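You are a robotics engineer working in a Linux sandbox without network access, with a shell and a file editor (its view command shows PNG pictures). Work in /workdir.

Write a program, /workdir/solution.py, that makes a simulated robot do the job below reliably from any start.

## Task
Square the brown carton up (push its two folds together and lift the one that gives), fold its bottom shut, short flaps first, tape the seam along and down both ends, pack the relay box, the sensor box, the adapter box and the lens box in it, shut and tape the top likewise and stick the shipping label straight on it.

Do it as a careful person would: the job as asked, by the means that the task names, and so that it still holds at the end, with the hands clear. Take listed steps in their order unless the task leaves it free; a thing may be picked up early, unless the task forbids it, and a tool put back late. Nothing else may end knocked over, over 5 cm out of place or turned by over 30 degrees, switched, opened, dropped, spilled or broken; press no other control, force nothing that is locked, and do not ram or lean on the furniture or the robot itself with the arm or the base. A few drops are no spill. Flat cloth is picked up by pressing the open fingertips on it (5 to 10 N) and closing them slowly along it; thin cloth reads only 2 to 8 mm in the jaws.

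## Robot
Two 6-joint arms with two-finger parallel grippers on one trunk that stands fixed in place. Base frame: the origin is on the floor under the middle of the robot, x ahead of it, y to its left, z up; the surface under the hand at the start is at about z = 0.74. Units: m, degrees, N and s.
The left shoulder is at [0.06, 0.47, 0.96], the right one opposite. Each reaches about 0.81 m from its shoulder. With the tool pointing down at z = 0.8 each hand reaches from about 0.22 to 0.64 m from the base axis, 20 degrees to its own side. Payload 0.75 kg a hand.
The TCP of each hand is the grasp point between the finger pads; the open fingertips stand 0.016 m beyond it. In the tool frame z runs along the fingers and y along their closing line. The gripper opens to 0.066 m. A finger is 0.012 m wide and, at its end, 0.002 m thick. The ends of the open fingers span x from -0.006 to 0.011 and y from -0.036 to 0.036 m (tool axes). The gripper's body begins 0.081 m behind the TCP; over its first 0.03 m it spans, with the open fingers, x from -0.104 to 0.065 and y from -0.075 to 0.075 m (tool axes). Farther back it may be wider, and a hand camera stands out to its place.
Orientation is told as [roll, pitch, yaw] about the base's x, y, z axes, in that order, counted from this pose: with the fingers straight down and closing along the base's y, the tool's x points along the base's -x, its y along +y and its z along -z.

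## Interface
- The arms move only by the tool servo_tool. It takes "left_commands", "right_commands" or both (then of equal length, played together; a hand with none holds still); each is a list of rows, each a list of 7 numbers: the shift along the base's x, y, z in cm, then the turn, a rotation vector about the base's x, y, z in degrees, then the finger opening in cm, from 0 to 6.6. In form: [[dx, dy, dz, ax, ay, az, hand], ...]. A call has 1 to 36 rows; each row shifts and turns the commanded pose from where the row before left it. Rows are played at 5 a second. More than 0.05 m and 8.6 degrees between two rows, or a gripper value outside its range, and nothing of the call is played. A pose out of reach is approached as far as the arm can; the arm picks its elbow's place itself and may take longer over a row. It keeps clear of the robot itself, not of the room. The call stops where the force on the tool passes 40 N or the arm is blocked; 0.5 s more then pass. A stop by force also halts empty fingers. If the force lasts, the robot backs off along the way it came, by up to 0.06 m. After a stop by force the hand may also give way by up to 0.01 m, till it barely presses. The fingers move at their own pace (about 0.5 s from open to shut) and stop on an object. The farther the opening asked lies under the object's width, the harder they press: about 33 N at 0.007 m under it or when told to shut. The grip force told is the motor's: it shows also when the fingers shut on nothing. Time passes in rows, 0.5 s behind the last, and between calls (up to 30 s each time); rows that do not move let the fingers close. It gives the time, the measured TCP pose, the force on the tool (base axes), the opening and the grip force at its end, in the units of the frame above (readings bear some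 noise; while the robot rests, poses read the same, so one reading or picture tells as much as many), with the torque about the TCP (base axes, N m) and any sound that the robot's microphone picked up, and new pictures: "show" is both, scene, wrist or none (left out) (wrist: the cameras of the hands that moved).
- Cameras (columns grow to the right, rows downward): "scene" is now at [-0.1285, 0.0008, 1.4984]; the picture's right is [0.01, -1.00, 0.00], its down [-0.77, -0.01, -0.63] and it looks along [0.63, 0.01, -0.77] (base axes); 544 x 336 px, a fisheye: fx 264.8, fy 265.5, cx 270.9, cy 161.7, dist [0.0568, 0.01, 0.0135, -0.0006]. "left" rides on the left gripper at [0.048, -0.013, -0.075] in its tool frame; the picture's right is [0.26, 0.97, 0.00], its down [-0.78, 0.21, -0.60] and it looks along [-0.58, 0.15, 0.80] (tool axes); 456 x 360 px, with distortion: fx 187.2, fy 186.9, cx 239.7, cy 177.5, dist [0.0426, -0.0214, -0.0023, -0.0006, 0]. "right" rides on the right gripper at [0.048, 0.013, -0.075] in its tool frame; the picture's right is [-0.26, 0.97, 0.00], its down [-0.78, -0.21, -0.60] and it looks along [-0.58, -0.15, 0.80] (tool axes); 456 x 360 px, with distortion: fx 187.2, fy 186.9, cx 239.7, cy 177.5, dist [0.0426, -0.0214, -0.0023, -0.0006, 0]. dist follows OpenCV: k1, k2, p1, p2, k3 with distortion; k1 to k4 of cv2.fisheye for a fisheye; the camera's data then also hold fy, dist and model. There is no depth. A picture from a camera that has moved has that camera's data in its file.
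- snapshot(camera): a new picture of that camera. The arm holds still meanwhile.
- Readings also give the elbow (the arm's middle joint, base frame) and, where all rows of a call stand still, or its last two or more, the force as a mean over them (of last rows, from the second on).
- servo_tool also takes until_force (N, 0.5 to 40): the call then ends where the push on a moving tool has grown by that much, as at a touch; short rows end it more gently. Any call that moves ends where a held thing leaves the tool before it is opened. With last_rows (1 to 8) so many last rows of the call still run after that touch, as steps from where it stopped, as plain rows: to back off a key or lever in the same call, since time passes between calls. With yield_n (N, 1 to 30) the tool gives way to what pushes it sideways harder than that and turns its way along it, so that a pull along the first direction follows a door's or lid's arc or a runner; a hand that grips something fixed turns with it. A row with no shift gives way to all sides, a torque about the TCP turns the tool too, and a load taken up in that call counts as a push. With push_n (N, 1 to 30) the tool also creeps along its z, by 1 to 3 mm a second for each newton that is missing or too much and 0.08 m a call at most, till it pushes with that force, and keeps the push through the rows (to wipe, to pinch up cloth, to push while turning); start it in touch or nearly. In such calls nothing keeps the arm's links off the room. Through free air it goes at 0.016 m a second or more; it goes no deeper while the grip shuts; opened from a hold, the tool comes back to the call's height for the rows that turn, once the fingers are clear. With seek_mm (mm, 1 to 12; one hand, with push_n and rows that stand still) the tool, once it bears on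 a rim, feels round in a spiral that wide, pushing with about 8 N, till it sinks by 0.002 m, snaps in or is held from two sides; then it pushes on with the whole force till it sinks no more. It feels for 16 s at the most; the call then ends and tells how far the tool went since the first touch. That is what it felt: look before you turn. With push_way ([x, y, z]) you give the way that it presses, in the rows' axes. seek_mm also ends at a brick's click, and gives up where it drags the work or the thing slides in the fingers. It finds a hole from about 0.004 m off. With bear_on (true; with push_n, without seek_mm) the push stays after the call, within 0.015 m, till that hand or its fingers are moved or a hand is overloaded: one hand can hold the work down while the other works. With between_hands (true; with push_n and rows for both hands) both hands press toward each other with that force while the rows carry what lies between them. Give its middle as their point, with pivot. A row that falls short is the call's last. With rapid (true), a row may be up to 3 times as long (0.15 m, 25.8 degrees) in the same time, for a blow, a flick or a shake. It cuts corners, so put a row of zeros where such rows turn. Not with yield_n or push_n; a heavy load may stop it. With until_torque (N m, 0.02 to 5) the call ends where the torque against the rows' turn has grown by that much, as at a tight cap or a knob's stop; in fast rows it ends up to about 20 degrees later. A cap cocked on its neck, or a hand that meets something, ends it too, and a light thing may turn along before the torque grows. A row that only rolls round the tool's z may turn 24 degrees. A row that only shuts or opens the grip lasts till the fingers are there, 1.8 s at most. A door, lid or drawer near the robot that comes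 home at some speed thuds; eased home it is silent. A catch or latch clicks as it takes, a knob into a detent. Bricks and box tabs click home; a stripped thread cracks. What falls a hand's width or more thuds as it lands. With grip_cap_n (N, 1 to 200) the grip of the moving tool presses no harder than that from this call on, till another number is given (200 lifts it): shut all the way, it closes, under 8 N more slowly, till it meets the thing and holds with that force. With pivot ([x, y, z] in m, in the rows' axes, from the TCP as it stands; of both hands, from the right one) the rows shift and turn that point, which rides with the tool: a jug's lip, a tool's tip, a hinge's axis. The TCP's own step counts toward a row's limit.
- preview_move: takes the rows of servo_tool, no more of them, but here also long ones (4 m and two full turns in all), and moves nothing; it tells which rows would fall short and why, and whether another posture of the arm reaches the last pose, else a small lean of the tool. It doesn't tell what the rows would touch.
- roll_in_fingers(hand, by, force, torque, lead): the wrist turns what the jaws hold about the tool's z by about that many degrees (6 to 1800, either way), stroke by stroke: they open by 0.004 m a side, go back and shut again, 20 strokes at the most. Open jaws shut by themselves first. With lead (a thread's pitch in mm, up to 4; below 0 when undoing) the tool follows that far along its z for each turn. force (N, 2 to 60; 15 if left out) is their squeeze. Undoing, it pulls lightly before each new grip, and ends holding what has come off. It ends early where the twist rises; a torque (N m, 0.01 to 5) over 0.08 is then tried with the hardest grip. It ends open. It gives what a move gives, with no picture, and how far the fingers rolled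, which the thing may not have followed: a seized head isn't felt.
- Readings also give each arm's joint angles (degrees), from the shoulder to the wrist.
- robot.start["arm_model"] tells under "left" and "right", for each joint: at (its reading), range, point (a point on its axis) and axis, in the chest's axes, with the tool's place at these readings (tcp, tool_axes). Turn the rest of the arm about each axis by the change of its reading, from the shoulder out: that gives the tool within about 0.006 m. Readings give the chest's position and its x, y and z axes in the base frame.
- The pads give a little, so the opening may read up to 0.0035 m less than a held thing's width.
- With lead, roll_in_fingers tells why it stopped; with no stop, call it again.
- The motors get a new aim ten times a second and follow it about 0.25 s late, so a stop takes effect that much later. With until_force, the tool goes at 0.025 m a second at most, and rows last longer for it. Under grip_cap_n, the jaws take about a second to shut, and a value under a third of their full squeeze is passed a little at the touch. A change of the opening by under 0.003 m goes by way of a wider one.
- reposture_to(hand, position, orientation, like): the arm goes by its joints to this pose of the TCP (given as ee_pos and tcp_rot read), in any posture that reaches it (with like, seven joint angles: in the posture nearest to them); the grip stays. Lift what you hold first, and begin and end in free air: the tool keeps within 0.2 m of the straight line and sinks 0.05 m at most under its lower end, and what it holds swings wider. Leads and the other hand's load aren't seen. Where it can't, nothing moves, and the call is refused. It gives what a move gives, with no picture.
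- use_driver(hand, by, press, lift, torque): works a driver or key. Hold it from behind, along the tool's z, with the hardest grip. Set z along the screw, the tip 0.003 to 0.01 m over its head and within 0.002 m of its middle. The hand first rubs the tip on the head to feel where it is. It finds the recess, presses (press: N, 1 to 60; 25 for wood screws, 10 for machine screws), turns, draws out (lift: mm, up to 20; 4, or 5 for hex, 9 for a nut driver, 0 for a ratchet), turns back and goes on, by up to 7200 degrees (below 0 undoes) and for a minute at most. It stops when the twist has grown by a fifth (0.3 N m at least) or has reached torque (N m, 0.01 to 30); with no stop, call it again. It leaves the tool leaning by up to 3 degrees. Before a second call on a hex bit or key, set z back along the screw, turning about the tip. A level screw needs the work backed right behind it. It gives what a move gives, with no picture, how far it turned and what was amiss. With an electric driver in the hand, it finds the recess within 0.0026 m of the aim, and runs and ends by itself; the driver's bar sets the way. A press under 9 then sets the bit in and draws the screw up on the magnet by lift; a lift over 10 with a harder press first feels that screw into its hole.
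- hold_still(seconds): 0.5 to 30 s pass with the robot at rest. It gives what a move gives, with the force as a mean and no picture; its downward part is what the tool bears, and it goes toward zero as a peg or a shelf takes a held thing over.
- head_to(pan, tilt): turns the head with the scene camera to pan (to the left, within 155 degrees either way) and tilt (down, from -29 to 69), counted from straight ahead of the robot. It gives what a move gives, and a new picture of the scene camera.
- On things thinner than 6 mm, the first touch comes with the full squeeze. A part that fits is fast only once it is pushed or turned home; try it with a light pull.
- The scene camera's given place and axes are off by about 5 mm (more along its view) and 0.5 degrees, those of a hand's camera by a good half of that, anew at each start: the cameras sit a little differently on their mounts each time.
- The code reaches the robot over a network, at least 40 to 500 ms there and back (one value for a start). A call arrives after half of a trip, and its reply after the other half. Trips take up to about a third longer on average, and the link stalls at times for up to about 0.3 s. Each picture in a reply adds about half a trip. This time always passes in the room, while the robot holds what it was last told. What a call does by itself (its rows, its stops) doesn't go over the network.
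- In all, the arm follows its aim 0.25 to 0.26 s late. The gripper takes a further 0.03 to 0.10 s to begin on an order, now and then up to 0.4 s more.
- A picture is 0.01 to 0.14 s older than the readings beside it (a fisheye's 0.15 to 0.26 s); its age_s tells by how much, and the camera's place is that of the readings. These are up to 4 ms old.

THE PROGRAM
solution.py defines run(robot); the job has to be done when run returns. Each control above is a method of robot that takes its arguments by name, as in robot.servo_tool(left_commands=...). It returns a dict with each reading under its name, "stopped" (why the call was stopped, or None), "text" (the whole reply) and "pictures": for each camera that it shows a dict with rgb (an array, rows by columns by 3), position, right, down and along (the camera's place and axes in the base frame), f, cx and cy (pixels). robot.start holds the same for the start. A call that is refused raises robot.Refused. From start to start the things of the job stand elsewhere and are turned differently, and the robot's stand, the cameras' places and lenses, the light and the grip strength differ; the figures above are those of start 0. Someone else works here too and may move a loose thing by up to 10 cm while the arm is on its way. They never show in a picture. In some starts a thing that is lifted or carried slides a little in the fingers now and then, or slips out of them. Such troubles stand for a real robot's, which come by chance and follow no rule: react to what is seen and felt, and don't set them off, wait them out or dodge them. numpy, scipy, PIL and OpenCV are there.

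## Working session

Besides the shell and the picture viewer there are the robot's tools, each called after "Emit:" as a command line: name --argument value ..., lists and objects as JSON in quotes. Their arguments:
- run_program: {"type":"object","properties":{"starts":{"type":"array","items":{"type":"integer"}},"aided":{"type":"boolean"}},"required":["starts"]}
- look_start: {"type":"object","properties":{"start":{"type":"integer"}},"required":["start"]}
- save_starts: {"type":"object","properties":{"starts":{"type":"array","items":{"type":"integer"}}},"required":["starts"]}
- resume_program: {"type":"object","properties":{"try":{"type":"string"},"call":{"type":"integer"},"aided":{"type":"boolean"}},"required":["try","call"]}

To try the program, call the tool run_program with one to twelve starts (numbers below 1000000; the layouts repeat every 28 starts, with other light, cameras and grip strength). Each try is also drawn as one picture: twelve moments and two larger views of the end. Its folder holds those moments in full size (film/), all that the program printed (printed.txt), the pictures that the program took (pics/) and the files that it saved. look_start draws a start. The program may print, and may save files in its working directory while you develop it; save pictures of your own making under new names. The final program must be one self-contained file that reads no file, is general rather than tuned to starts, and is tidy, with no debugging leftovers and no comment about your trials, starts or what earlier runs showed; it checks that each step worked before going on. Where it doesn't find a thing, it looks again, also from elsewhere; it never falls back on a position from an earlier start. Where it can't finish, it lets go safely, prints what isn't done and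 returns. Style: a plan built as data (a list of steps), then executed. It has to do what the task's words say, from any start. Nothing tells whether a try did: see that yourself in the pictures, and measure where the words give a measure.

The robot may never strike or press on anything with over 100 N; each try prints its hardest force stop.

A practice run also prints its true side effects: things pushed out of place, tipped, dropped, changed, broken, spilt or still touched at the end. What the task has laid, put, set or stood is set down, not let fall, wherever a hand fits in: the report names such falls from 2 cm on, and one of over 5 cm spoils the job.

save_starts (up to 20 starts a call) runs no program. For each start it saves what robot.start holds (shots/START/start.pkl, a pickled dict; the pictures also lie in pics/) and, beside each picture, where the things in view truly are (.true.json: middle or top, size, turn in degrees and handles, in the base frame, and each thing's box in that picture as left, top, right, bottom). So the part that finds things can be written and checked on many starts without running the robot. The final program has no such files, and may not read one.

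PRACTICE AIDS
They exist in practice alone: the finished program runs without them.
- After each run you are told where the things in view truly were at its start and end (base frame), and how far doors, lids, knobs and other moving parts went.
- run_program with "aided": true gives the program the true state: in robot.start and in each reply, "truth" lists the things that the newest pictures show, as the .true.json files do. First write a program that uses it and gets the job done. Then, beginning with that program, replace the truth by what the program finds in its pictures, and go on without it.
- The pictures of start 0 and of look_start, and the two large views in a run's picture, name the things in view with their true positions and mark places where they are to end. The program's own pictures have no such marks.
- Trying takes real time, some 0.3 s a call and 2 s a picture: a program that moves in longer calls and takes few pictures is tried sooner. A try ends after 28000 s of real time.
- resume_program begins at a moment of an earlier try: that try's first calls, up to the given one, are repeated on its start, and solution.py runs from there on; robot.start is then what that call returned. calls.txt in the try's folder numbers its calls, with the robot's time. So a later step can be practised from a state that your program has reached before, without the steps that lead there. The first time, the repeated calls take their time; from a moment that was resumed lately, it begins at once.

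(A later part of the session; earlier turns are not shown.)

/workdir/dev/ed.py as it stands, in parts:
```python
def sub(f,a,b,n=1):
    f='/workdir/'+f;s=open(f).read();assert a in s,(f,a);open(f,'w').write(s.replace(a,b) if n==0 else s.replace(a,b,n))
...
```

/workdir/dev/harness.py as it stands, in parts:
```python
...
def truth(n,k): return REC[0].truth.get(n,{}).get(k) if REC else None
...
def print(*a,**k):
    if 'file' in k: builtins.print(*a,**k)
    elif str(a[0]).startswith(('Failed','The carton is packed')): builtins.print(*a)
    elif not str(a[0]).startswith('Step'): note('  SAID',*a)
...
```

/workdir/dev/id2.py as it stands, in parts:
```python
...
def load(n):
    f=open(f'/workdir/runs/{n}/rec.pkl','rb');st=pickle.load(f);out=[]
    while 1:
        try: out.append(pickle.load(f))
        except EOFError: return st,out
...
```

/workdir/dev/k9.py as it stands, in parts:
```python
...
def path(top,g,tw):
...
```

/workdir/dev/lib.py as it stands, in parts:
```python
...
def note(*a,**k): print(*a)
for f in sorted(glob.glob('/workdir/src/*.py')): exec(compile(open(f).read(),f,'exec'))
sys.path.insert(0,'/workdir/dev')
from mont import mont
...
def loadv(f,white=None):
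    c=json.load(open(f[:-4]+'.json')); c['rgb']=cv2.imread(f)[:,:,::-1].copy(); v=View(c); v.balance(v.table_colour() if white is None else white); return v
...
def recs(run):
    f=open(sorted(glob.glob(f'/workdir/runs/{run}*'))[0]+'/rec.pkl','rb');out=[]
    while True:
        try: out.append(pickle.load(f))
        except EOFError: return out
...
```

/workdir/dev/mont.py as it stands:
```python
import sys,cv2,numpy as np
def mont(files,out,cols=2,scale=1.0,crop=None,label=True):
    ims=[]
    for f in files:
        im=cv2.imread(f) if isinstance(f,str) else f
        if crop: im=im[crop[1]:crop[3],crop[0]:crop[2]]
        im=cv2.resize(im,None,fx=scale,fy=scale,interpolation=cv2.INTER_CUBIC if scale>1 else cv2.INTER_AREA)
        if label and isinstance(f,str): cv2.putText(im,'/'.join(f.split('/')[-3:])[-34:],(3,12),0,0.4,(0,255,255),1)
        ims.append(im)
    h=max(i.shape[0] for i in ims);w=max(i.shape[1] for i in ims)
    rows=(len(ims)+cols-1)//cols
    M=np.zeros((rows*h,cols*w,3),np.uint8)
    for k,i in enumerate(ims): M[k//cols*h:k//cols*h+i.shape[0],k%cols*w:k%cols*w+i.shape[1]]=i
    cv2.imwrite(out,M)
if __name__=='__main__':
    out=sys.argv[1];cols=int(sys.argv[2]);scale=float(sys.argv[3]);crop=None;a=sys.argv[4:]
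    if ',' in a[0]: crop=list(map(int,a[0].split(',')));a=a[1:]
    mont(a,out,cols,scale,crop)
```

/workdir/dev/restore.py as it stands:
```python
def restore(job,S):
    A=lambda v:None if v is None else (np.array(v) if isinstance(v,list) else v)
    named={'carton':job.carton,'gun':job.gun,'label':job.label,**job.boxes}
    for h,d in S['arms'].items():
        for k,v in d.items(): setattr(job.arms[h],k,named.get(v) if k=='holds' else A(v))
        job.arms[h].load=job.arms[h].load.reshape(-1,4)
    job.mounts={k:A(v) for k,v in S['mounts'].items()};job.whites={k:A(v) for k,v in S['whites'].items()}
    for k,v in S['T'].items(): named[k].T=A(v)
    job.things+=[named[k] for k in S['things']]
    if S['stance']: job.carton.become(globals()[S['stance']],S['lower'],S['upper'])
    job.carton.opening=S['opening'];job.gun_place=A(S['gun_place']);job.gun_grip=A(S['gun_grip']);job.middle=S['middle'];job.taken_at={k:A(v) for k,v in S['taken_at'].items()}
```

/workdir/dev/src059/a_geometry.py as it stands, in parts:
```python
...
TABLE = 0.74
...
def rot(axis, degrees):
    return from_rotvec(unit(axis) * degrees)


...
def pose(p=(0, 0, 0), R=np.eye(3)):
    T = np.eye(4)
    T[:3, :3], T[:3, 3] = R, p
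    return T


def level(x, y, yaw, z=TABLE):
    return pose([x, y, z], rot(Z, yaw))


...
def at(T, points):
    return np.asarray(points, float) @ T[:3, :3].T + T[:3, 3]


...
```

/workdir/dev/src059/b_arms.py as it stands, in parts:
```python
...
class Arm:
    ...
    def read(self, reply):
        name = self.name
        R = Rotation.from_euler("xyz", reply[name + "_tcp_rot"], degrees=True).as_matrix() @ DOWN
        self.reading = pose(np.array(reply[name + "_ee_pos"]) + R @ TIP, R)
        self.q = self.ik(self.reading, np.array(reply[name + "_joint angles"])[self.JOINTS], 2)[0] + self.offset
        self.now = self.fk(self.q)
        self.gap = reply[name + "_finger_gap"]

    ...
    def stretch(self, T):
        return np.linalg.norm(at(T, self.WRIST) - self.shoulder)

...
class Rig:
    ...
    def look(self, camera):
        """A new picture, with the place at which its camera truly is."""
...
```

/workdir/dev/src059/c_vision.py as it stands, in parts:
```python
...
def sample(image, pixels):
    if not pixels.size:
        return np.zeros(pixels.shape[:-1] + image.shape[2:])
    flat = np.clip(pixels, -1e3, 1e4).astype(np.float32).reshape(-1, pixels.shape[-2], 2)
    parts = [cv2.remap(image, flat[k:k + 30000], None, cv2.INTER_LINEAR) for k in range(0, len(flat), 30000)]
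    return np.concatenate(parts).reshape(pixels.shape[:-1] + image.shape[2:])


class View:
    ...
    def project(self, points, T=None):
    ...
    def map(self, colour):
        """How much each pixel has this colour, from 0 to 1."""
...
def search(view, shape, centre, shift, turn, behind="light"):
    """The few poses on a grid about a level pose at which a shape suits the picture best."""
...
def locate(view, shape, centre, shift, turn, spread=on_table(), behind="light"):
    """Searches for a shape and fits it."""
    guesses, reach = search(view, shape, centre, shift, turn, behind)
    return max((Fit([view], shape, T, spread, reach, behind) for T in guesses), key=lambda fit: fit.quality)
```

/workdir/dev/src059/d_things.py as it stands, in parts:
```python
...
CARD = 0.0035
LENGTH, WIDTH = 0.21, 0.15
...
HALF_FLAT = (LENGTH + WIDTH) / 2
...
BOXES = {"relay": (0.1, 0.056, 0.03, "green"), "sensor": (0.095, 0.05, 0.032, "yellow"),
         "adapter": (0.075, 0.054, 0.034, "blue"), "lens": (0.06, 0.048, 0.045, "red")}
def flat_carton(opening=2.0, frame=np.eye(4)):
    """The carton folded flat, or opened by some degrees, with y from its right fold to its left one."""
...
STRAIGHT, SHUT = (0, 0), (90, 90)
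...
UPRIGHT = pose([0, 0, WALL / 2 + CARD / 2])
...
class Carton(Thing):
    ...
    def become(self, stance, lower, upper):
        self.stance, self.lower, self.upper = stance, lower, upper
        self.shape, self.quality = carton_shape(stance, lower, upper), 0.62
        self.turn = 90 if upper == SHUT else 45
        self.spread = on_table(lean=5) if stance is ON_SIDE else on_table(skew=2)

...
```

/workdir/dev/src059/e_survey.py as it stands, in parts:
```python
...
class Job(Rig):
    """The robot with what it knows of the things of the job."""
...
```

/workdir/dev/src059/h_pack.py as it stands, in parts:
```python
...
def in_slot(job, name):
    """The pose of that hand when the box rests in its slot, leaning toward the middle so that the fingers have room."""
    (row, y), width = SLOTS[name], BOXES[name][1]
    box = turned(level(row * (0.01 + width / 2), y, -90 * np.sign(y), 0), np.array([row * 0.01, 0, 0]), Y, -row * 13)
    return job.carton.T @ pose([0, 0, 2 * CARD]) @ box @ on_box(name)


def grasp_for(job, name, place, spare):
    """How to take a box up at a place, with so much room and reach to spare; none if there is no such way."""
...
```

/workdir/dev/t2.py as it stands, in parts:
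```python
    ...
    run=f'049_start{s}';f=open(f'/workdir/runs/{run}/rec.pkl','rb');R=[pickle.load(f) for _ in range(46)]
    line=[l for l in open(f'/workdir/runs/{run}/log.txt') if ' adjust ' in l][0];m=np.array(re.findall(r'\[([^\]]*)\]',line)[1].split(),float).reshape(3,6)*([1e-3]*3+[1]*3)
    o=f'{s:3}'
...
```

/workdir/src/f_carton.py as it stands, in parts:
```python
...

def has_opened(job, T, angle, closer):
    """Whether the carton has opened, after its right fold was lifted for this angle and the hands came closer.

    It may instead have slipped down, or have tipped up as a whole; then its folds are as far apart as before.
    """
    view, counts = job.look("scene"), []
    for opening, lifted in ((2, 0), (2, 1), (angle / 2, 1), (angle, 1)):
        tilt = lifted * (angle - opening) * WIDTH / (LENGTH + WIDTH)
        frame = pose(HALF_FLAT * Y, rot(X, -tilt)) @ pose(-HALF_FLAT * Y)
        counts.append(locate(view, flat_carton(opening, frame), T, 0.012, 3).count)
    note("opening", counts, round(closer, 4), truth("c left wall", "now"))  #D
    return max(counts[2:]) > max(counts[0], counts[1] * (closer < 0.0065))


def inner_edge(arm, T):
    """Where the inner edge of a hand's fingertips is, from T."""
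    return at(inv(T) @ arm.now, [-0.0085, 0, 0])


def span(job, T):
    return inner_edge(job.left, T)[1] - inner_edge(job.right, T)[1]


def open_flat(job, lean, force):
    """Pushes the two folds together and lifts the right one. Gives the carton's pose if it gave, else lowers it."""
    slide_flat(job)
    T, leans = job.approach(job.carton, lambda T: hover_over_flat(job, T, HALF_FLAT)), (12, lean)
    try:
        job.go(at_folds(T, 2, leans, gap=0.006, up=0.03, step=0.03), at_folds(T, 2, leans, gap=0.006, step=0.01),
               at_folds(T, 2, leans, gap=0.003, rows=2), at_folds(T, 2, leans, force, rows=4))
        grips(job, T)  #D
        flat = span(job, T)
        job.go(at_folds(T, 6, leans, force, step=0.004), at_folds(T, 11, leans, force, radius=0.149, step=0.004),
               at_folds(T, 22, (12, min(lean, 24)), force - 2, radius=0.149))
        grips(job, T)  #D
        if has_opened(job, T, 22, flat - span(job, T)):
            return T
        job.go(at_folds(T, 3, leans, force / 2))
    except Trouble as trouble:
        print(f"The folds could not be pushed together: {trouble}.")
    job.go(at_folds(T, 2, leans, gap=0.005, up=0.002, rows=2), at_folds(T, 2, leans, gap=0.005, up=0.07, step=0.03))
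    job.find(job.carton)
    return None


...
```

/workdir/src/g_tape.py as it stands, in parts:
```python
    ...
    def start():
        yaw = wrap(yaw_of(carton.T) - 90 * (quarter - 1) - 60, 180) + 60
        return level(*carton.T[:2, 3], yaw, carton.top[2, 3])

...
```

```bash
cd /workdir && python3 dev/mont.py /tmp/m.png 3 2.2 170,110,370,270 runs/059_start90/pics/{069,073,117}_scene.png runs/047_start10/pics/0{7,8}[0-9]_scene.png 2>&1 | tail -1; ls runs/047_start10/pics/0{7,8}[0-9]_scene.png; grep -h "opening \[" runs/04[2-8]*/log.txt; sed -n 68,122p runs/059_start90/calls.txt | tr '\n' ';'
```

```text
runs/047_start10/pics/072_scene.png
runs/047_start10/pics/076_scene.png
runs/047_start10/pics/080_scene.png
runs/047_start10/pics/082_scene.png
runs/047_start10/pics/085_scene.png
runs/047_start10/pics/088_scene.png
#55 opening [(66, 2), (86.25, 2), (85, 11.0), (113, 22)] 21.9
#73 opening [(130, 2), (70.5, 2), (101, 11.0), (53, 22)] 2.0
#87 opening [(53, 2), (31.5, 2), (54, 11.0), (87, 22)] 25.2
#66 opening [(66, 2), (107.25, 2), (114, 11.0), (115, 22)] 20.3
#60 opening [(70, 2), (47.25, 2), (112, 11.0), (157, 22)] 20.5
#55 opening [(59, 2), (45.0, 2), (60, 11.0), (108, 22)] 21.1
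#65 opening [(60, 2), (42.0, 2), (68, 11.0), (103, 22)] 21.6
#88 opening [(55, 2), (43.5, 2), (69, 11.0), (103, 22)] 22.7
#55 opening [(64, 2), (45.0, 2), (69, 11.0), (96, 22)] 21.0
#61 opening [67, 145, 126, 61] 0.0057 11.0
#70 opening [52, 108, 73, 111] 0.0107 24.0
#56 opening [62, 52, 58, 107] 0.01 21.7
#72 opening [76, 153, 138, 84] 0.0062 14.8
#81 opening [69, 135, 102, 115] 0.0099 21.6
#56 opening [61, 50, 65, 105] 0.0113 22.9
#65 opening [68, 65, 105, 148] 0.0097 20.7
#56 opening [69, 66, 74, 113] 0.0094 20.7
#60 opening [72, 66, 75, 107] 0.0103 21.1
#55 opening [71, 60, 62, 124] 0.0099 21.0
68 133.6 s servo_tool;69 134.7 s servo_tool;70 135.9 s servo_tool;71 137.3 s servo_tool;72 138.7 s servo_tool;73 139.5 s servo_tool;74 141.1 s servo_tool;75 142.6 s servo_tool;76 143.9 s servo_tool;77 145.1 s servo_tool;78 146.3 s servo_tool;79 147.5 s servo_tool;80 148.9 s servo_tool;81 150.3 s servo_tool;82 151.1 s servo_tool;83 152.5 s servo_tool;84 153.9 s servo_tool;85 155.1 s servo_tool;86 156.3 s servo_tool;87 157.5 s servo_tool;88 158.7 s servo_tool;89 160.1 s servo_tool;90 161.5 s servo_tool;91 162.8 s servo_tool;92 164.2 s servo_tool;93 165.4 s servo_tool;94 167.0 s servo_tool;95 168.6 s servo_tool;96 170.9 s servo_tool;97 173.0 s servo_tool;98 173.1 s snapshot;99 179.9 s servo_tool;100 182.5 s servo_tool;101 182.6 s snapshot;102 187.1 s servo_tool;103 187.2 s snapshot;104 188.5 s servo_tool;105 189.3 s servo_tool;106 189.4 s snapshot;107 193.1 s servo_tool;108 193.2 s snapshot;109 194.8 s servo_tool;110 196.1 s servo_tool;111 196.1 s snapshot;112 199.6 s servo_tool;113 202.5 s servo_tool;114 202.6 s snapshot;115 205.3 s servo_tool;116 206.8 s servo_tool;117 208.3 s servo_tool;118 209.7 s servo_tool;119 211.1 s servo_tool;120 212.5 s servo_tool;121 213.7 s servo_tool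;122 215.1 s servo_tool;
```

View /tmp/m.png

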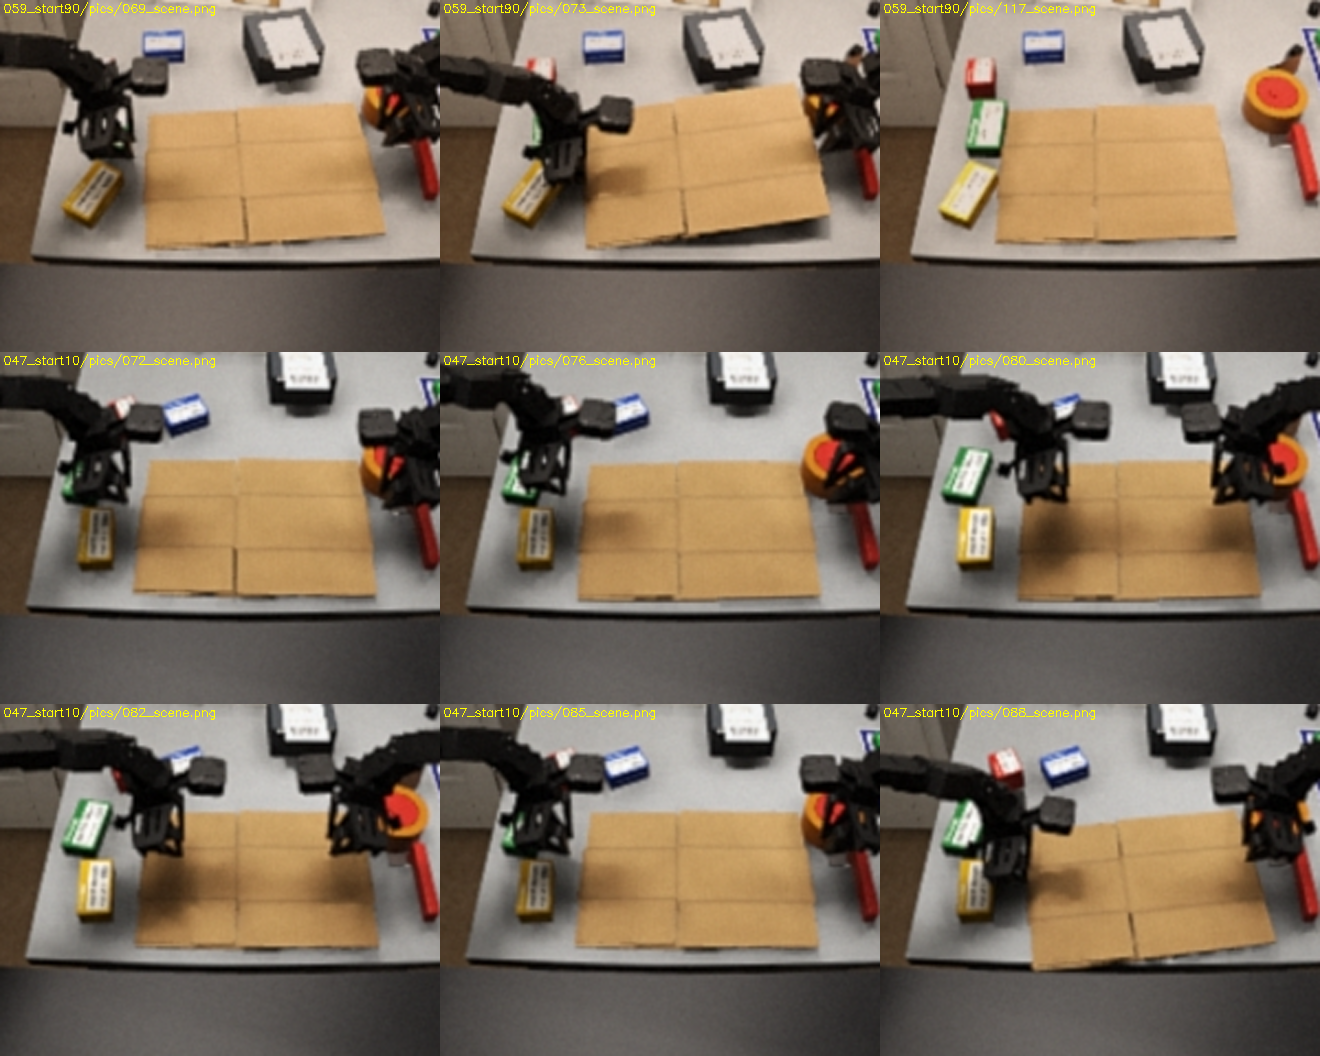

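```bash
cd /workdir && cat > /tmp/t1.py <<'E'
import sys;sys.path.insert(0,'/workdir/dev')
from lib import *
import lib
from multiprocessing import Pool
def one(a):
    f0,f1=a
    v0=loadv(f0);v=loadv(f1)
    T=locate(v0,flat_carton(),level(.385,-.05,0),.08,15).T
    counts=[];Q=[]
    for opening, lifted in ((2, 0), (2, 1), (11, 1), (22, 1)):
        tilt = lifted * (22 - opening) * WIDTH / (LENGTH + WIDTH)
        frame = pose(HALF_FLAT * Y, rot(X, -tilt)) @ pose(-HALF_FLAT * Y)
        f=locate(v, flat_carton(opening, frame), T, 0.012, 3);counts.append(f.count);Q.append(round(float(f.quality),2))
    # how far the card reaches toward the robot at the lower panel's right end, against its left end
    xs=np.arange(-.15,-.08,.001)
    e=[]
    for y in (.16,.1,.05,0,-.02,-.08,-.14):
        s=sample(v.map('card'),v.project(at(T,[(x,y,CARD) for x in xs])))
        e.append(int(round(1000*(-.08-.001*s.sum()))))
    return f1.split('/')[-3],counts,Q,e
L=[('runs/059_start90/pics/069_scene.png','runs/059_start90/pics/073_scene.png'),('runs/047_start10/pics/085_scene.png','runs/047_start10/pics/088_scene.png')]
import re
for run in ['048_start1','048_start15','049_start15','050_start15','054_start57','054_start67','054_start56','054_start58','054_start65','051_start28','050_start6','049_start2']:
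    R=recs(run+'/')[0:0] if 0 else None
    n=int(re.search(r'#(\d+) opening',open(f'runs/{run}/log.txt').read())[1])
    sn=[int(l.split()[0]) for l in open(f'runs/{run}/calls.txt') if 'snapshot' in l]
    pics=sorted(p for p in glob.glob(f'runs/{run}/pics/*.png') if not os.path.basename(p).startswith('000'))[1:]
    i=sn.index(n);L.append((pics[i-1],pics[i]))
with Pool(6) as p:
    for r in p.map(one,L): print(*r)
E
python3 /tmp/t1.py; nproc
```

```text
059_start90 [58, 96, 89, 72] [0.37, 0.7, 0.58, 0.45] [-128, -124, -123, -119, -116, -111, -110]
047_start10 [130, 96, 105, 68] [0.87, 0.62, 0.68, 0.45] [-98, -150, -150, -148, -147, -137, -131]
048_start1 [60, 143, 121, 65] [0.42, 0.67, 0.85, 0.5] [-128, -117, -122, -107, -105, -106, -105]
048_start15 [70, 150, 134, 101] [0.55, 0.63, 0.8, 0.74] [-127, -121, -125, -108, -106, -105, -105]
049_start15 [72, 148, 138, 93] [0.58, 0.6, 0.84, 0.67] [-128, -124, -124, -110, -106, -104, -107]
050_start15 [70, 143, 101, 118] [0.54, 0.62, 0.57, 0.79] [-128, -126, -129, -129, -113, -101, -102]
054_start57 [58, 131, 96, 114] [0.46, 0.62, 0.61, 0.88] [-123, -113, -123, -117, -101, -93, -95]
054_start67 [57, 108, 70, 107] [0.37, 0.46, 0.48, 0.7] [-124, -122, -125, -126, -123, -104, -103]
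054_start56 [62, 51, 60, 109] [0.47, 0.4, 0.46, 0.78] [-125, -115, -127, -120, -104, -98, -102]
054_start58 [73, 61, 76, 157] [0.52, 0.46, 0.54, 0.88] [-126, -123, -125, -117, -116, -99, -97]
054_start65 [60, 48, 56, 95] [0.45, 0.35, 0.41, 0.73] [-124, -117, -124, -125, -123, -97, -99]
051_start28 [36, 50, 72, 87] [0.31, 0.35, 0.56, 0.8] [-131, -119, -128, -102, -98, -106, -102]
050_start6 [47, 44, 61, 92] [0.44, 0.35, 0.56, 0.85] [-125, -113, -127, -115, -105, -98, -105]
049_start2 [76, 115, 116, 151] [0.54, 0.63, 0.67, 0.87] [-126, -118, -126, -128, -123, -109, -107]
2
```

```bash
cd /workdir && python3 - <<'E'
s=open('/tmp/t1.py').read()
s=s[:s.index("L=[(")]+'''
import re
L=[]
for lg in sorted(glob.glob('runs/04[7-9]_*/log.txt')+glob.glob('runs/05[0-4]_*/log.txt')):
    run=lg.split('/')[1]
    sn=[int(l.split()[0]) for l in open(f'runs/{run}/calls.txt') if 'snapshot' in l]
    pics=sorted(p for p in glob.glob(f'runs/{run}/pics/*.png') if not os.path.basename(p).startswith('000'))[1:]
    for m in re.finditer(r'#(\\d+) opening \\[.* ([\\d.]+)\\n',open(lg).read()):
        if int(m[1]) in sn and len(pics)==len(sn):
            i=sn.index(int(m[1]));L.append(((pics[i-1],pics[i]),float(m[2])))
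with Pool(2) as p:
    for r,(_,t) in zip(p.map(one,[a for a,_ in L]),L):
        Q=r[2];d=max(Q[2:])-max(Q[:2])
        if d<.2 or t<19: print(r[0],Q,t,round(d,2))
print(len(L))
'''
open('/tmp/t2.py','w').write(s)
E
time python3 /tmp/t2.py
```

```text
047_start10 [0.87, 0.62, 0.68, 0.45] 2.0 -0.19
047_start9 [0.47, 0.4, 0.44, 0.62] 21.0 0.15
048_start1 [0.42, 0.67, 0.85, 0.5] 11.0 0.18
048_start1 [0.48, 0.57, 0.5, 0.68] 24.0 0.11
048_start15 [0.55, 0.63, 0.8, 0.74] 14.8 0.17
048_start15 [0.53, 0.64, 0.58, 0.78] 21.6 0.14
048_start9 [0.52, 0.39, 0.42, 0.65] 21.0 0.13
049_start15 [0.58, 0.6, 0.84, 0.67] 14.0 0.24
049_start9 [0.46, 0.33, 0.44, 0.59] 20.7 0.13
050_start15 [0.54, 0.62, 0.57, 0.79] 21.9 0.17
054_start63 [0.53, 0.37, 0.45, 0.71] 23.1 0.18
054_start64 [0.4, 0.51, 0.59, 0.71] 22.2 0.2
63
real	1m21.215s
user	2m27.873s
sys	0m0.415s
```

```bash
cd /workdir && python3 - <<'E'
import sys;sys.path.insert(0,'dev')
from ed import *
sub('src/f_carton.py','''def has_opened(job, T, angle, closer):
    """Whether the carton has opened, after its right fold was lifted for this angle and the hands came closer.

    It may instead have slipped down, or have tipped up as a whole; then its folds are as far apart as before.
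    """
    view, counts = job.look("scene"), []''','''def has_opened(job, T, angle):
    """Whether the carton has opened as its right fold was lifted, and has not slipped down or tipped up as a whole."""
    view, qualities = job.look("scene"), []''')
sub('src/f_carton.py','''        counts.append(locate(view, flat_carton(opening, frame), T, 0.012, 3).count)
    note("opening", counts, round(closer, 4), truth("c left wall", "now"))  #D
    return max(counts[2:]) > max(counts[0], counts[1] * (closer < 0.0065))
''','''        qualities.append(locate(view, flat_carton(opening, frame), T, 0.012, 3).quality)
    note("opening", np.round(qualities, 2), truth("c left wall", "now"))  #D
    return np.argmax(qualities) >= 2
''')
sub('src/f_carton.py','''def span(job, T):
    return inner_edge(job.left, T)[1] - inner_edge(job.right, T)[1]


''','')
sub('src/f_carton.py','''        flat = span(job, T)
''','')
sub('src/f_carton.py','has_opened(job, T, 22, flat - span(job, T))','has_opened(job, T, 22)')
E
cat > /tmp/t3.py <<'E'
import sys;sys.path.insert(0,'/workdir/dev')
from lib import *
class P: pass
p=P();p.start=pickle.load(open('/workdir/shots/12/start.pkl','rb'))
job=Job(p)
job.carton.become(UPRIGHT,SHUT,(-30,0));job.things.append(job.carton)
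arm=job.left
for C in [(.355,-.02,14),(.345,-.04,14),(.345,-.05,14),(.345,-.04,0),(.345,-.04,28)]:
    job.carton.T=level(*C)
    print(C,[round(arm.stretch(in_slot(job,n)),3) for n in BOXES])
for C in [(.345,-.035,14)]:
  job.carton.T=level(*C)
  for yaw in (0,-30,30,60,90):
    print('yaw',yaw)
    for y in (.15,.13,.11,.09,.07):
        print('%.2f'%y,''.join('#' if grasp_for(job,'relay',level(x,y,yaw),.003) is not None else '.' for x in np.arange(.3,.6,.02)))
E
python3 /tmp/t3.py
```

```text
(0.355, -0.02, 14) [np.float64(0.582), np.float64(0.577), np.float64(0.556), np.float64(0.566)]
(0.345, -0.04, 14) [np.float64(0.594), np.float64(0.59), np.float64(0.569), np.float64(0.578)]
(0.345, -0.05, 14) [np.float64(0.603), np.float64(0.599), np.float64(0.578), np.float64(0.586)]
(0.345, -0.04, 0) [np.float64(0.597), np.float64(0.585), np.float64(0.566), np.float64(0.584)]
(0.345, -0.04, 28) [np.float64(0.591), np.float64(0.595), np.float64(0.572), np.float64(0.572)]
yaw 0
0.15 ##.....########
0.13 .........##..##
0.11 .........#.....
0.09 .........#.....
0.07 ...............
yaw -30
0.15 ######...###...
0.13 ##.......##....
0.11 .........#.....
0.09 ...............
0.07 ...............
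yaw 30
0.15 ##....########.
0.13 .........###.#.
0.11 .........##....
0.09 .........##....
0.07 .........#.....
yaw 60
0.15 ##############.
0.13 ##......#####..
0.11 .........###...
0.09 ..........##...
0.07 ..........#....
yaw 90
0.15 ###############
0.13 ##.....#######.
0.11 ..........###..
0.09 ...........##..
0.07 ...........#...
```

```bash
cd /workdir && cat > /tmp/t4.py <<'E'
import sys;sys.path.insert(0,'/workdir/dev')
from lib import *
def edge(view):
    ys=np.arange(0,.45,.002)
    spots=np.stack(np.meshgrid(np.arange(.265,.42,.005),ys,TABLE),-1)[:,:,0]
    bare=np.percentile(sample(view.map('light'),view.project(spots)),90,axis=1)
    return ys[np.argmax(np.cumsum(bare-.4))],bare
for d in sorted(glob.glob('runs/059_*')+glob.glob('runs/054_*')+glob.glob('runs/041_*')+glob.glob('runs/050_*')):
    p=sorted(glob.glob(d+'/pics/*_scene.png'))
    e,b=edge(loadv(p[min(5,len(p)-1)]));print(d[5:],round(e,3),''.join(str(min(9,int(x*10))) for x in b[::3]))
for s in (12,):
    e,b=edge(loadv(f'shots/{s}/pics/000_scene.png'));print(s,round(e,3),''.join(str(min(9,int(x*10))) for x in b[::3]))
E
python3 /tmp/t4.py
```

```text
041_start0 0.292 000000000000000000199999999999999999999999999999810000000000000000000000000
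041_start1 0.288 999999999999999999999999999999999999999999999999600000000000000000000000000
041_start12 0.196 999999999999999999999999999999999200000000000000000000000000000000000000000
041_start22 0.292 555555544444444333444479999999999999999999999999820000000000000000000000000
041_start4 0.3 000000000000000000000299999999999999999999999999994000000000000000000000000
041_start5 0.296 000000000013789999999999999999999999999999999999981000000000000000000000000
041_start6 0.308 002368899999999999999999999999999999999999999999999700000000000000000000000
041_start9 0.29 000000000000000003999999999999999999999999999999810000000000000000000000000
050_start10 0.294 999999999753101899999999999999999999999999999999940000000000000000000000000
050_start11 0.292 889999999999999999999999999999999999999999999999930000000000000000000000000
050_start13 0.29 000022689999999999999999999999999999999999999999700000000000000000000000000
050_start14 0.294 999999999999999999999999999999999999999999999999960000000000000000000000000
050_start15 0.292 999999999999999999999999999999999999999999999999920000000000000000000000000
050_start17 0.292 999999999999999999999999999999999999999999999999930000000000000000000000000
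050_start18 0.294 999999999999999999999999999999999999999999999999960000000000000000000000000
050_start19 0.296 888888888888888877888899999999999999999999999999981000000000000000000000000
050_start4 0.3 000000000000000000000199999999999999999999999999994000000000000000000000000
050_start5 0.296 000000000013789999999999999999999999999999999999981000000000000000000000000
050_start6 0.308 002348899999999999999999999999999999999999999999999800000000000000000000000
050_start8 0.3 026899999999999999999999999999999999999999999999994000000000000000000000000
054_start56 0.292 000000000000000000029999999999999999999999999999930000000000000000000000000
054_start57 0.284 999999999999888889999999999999999999999999999998100000000000000000000000000
054_start58 0.29 000000000000000000000000059999999999999999999999700000000000000000000000000
054_start59 0.294 999999999999999999999999999999999999999999999999940000000000000000000000000
054_start60 0.29 000000000000000000029999999999999999999999999999700000000000000000000000000
054_start63 0.284 000000000007999999999999999999999999999999999998100000000000000000000000000
054_start64 0.308 000001279999999999999999999999999999999999999999999600000000000000000000000
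054_start65 0.298 000000000000000000079999999999999999999999999999992000000000000000000000000
054_start67 0.296 000000000000002335799999999999999999999999999999981000000000000000000000000
054_start69 0.286 000000135699999999999999999999999999999999999999300000000000000000000000000
054_start72 0.308 999999999999999999999999999999999999999999999999999700000000000000000000000
054_start73 0.29 888887767777777788877799999999999999999999999999800000000000000000000000000
059_start84 0.296 000000000000000000019999999999999999999999999999970000000000000000000000000
059_start85 0.296 999999999999999999999999999999999999999999999999970000000000000000000000000
059_start86 0.292 000000000000000000000000039999999999999999999999810000000000000000000000000
059_start87 0.292 999999999999999999999999999999999999999999999999920000000000000000000000000
059_start88 0.288 000000000000000000059999999999999999999999999999400000000000000000000000000
059_start89 0.298 000000001568999999999999999999999999999999999999993000000000000000000000000
059_start90 0.284 001356799999999999999999999999999999999999999998100000000000000000000000000
059_start91 0.292 000000000799999999999999999999999999999999999999810000000000000000000000000
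059_start92 0.286 000000000025899999999999999999999999999999999999200000000000000000000000000
059_start93 0.294 000000000000000004999999999999999999999999999999960000000000000000000000000
059_start94 0.294 999999999999999999999999999999999999999999999999940000000000000000000000000
059_start95 0.298 144568999999999999999999999999999999999999999999992000000000000000000000000
12 0.194 999999999999999999999999999999997000000000000000000000000000000000000000000
```

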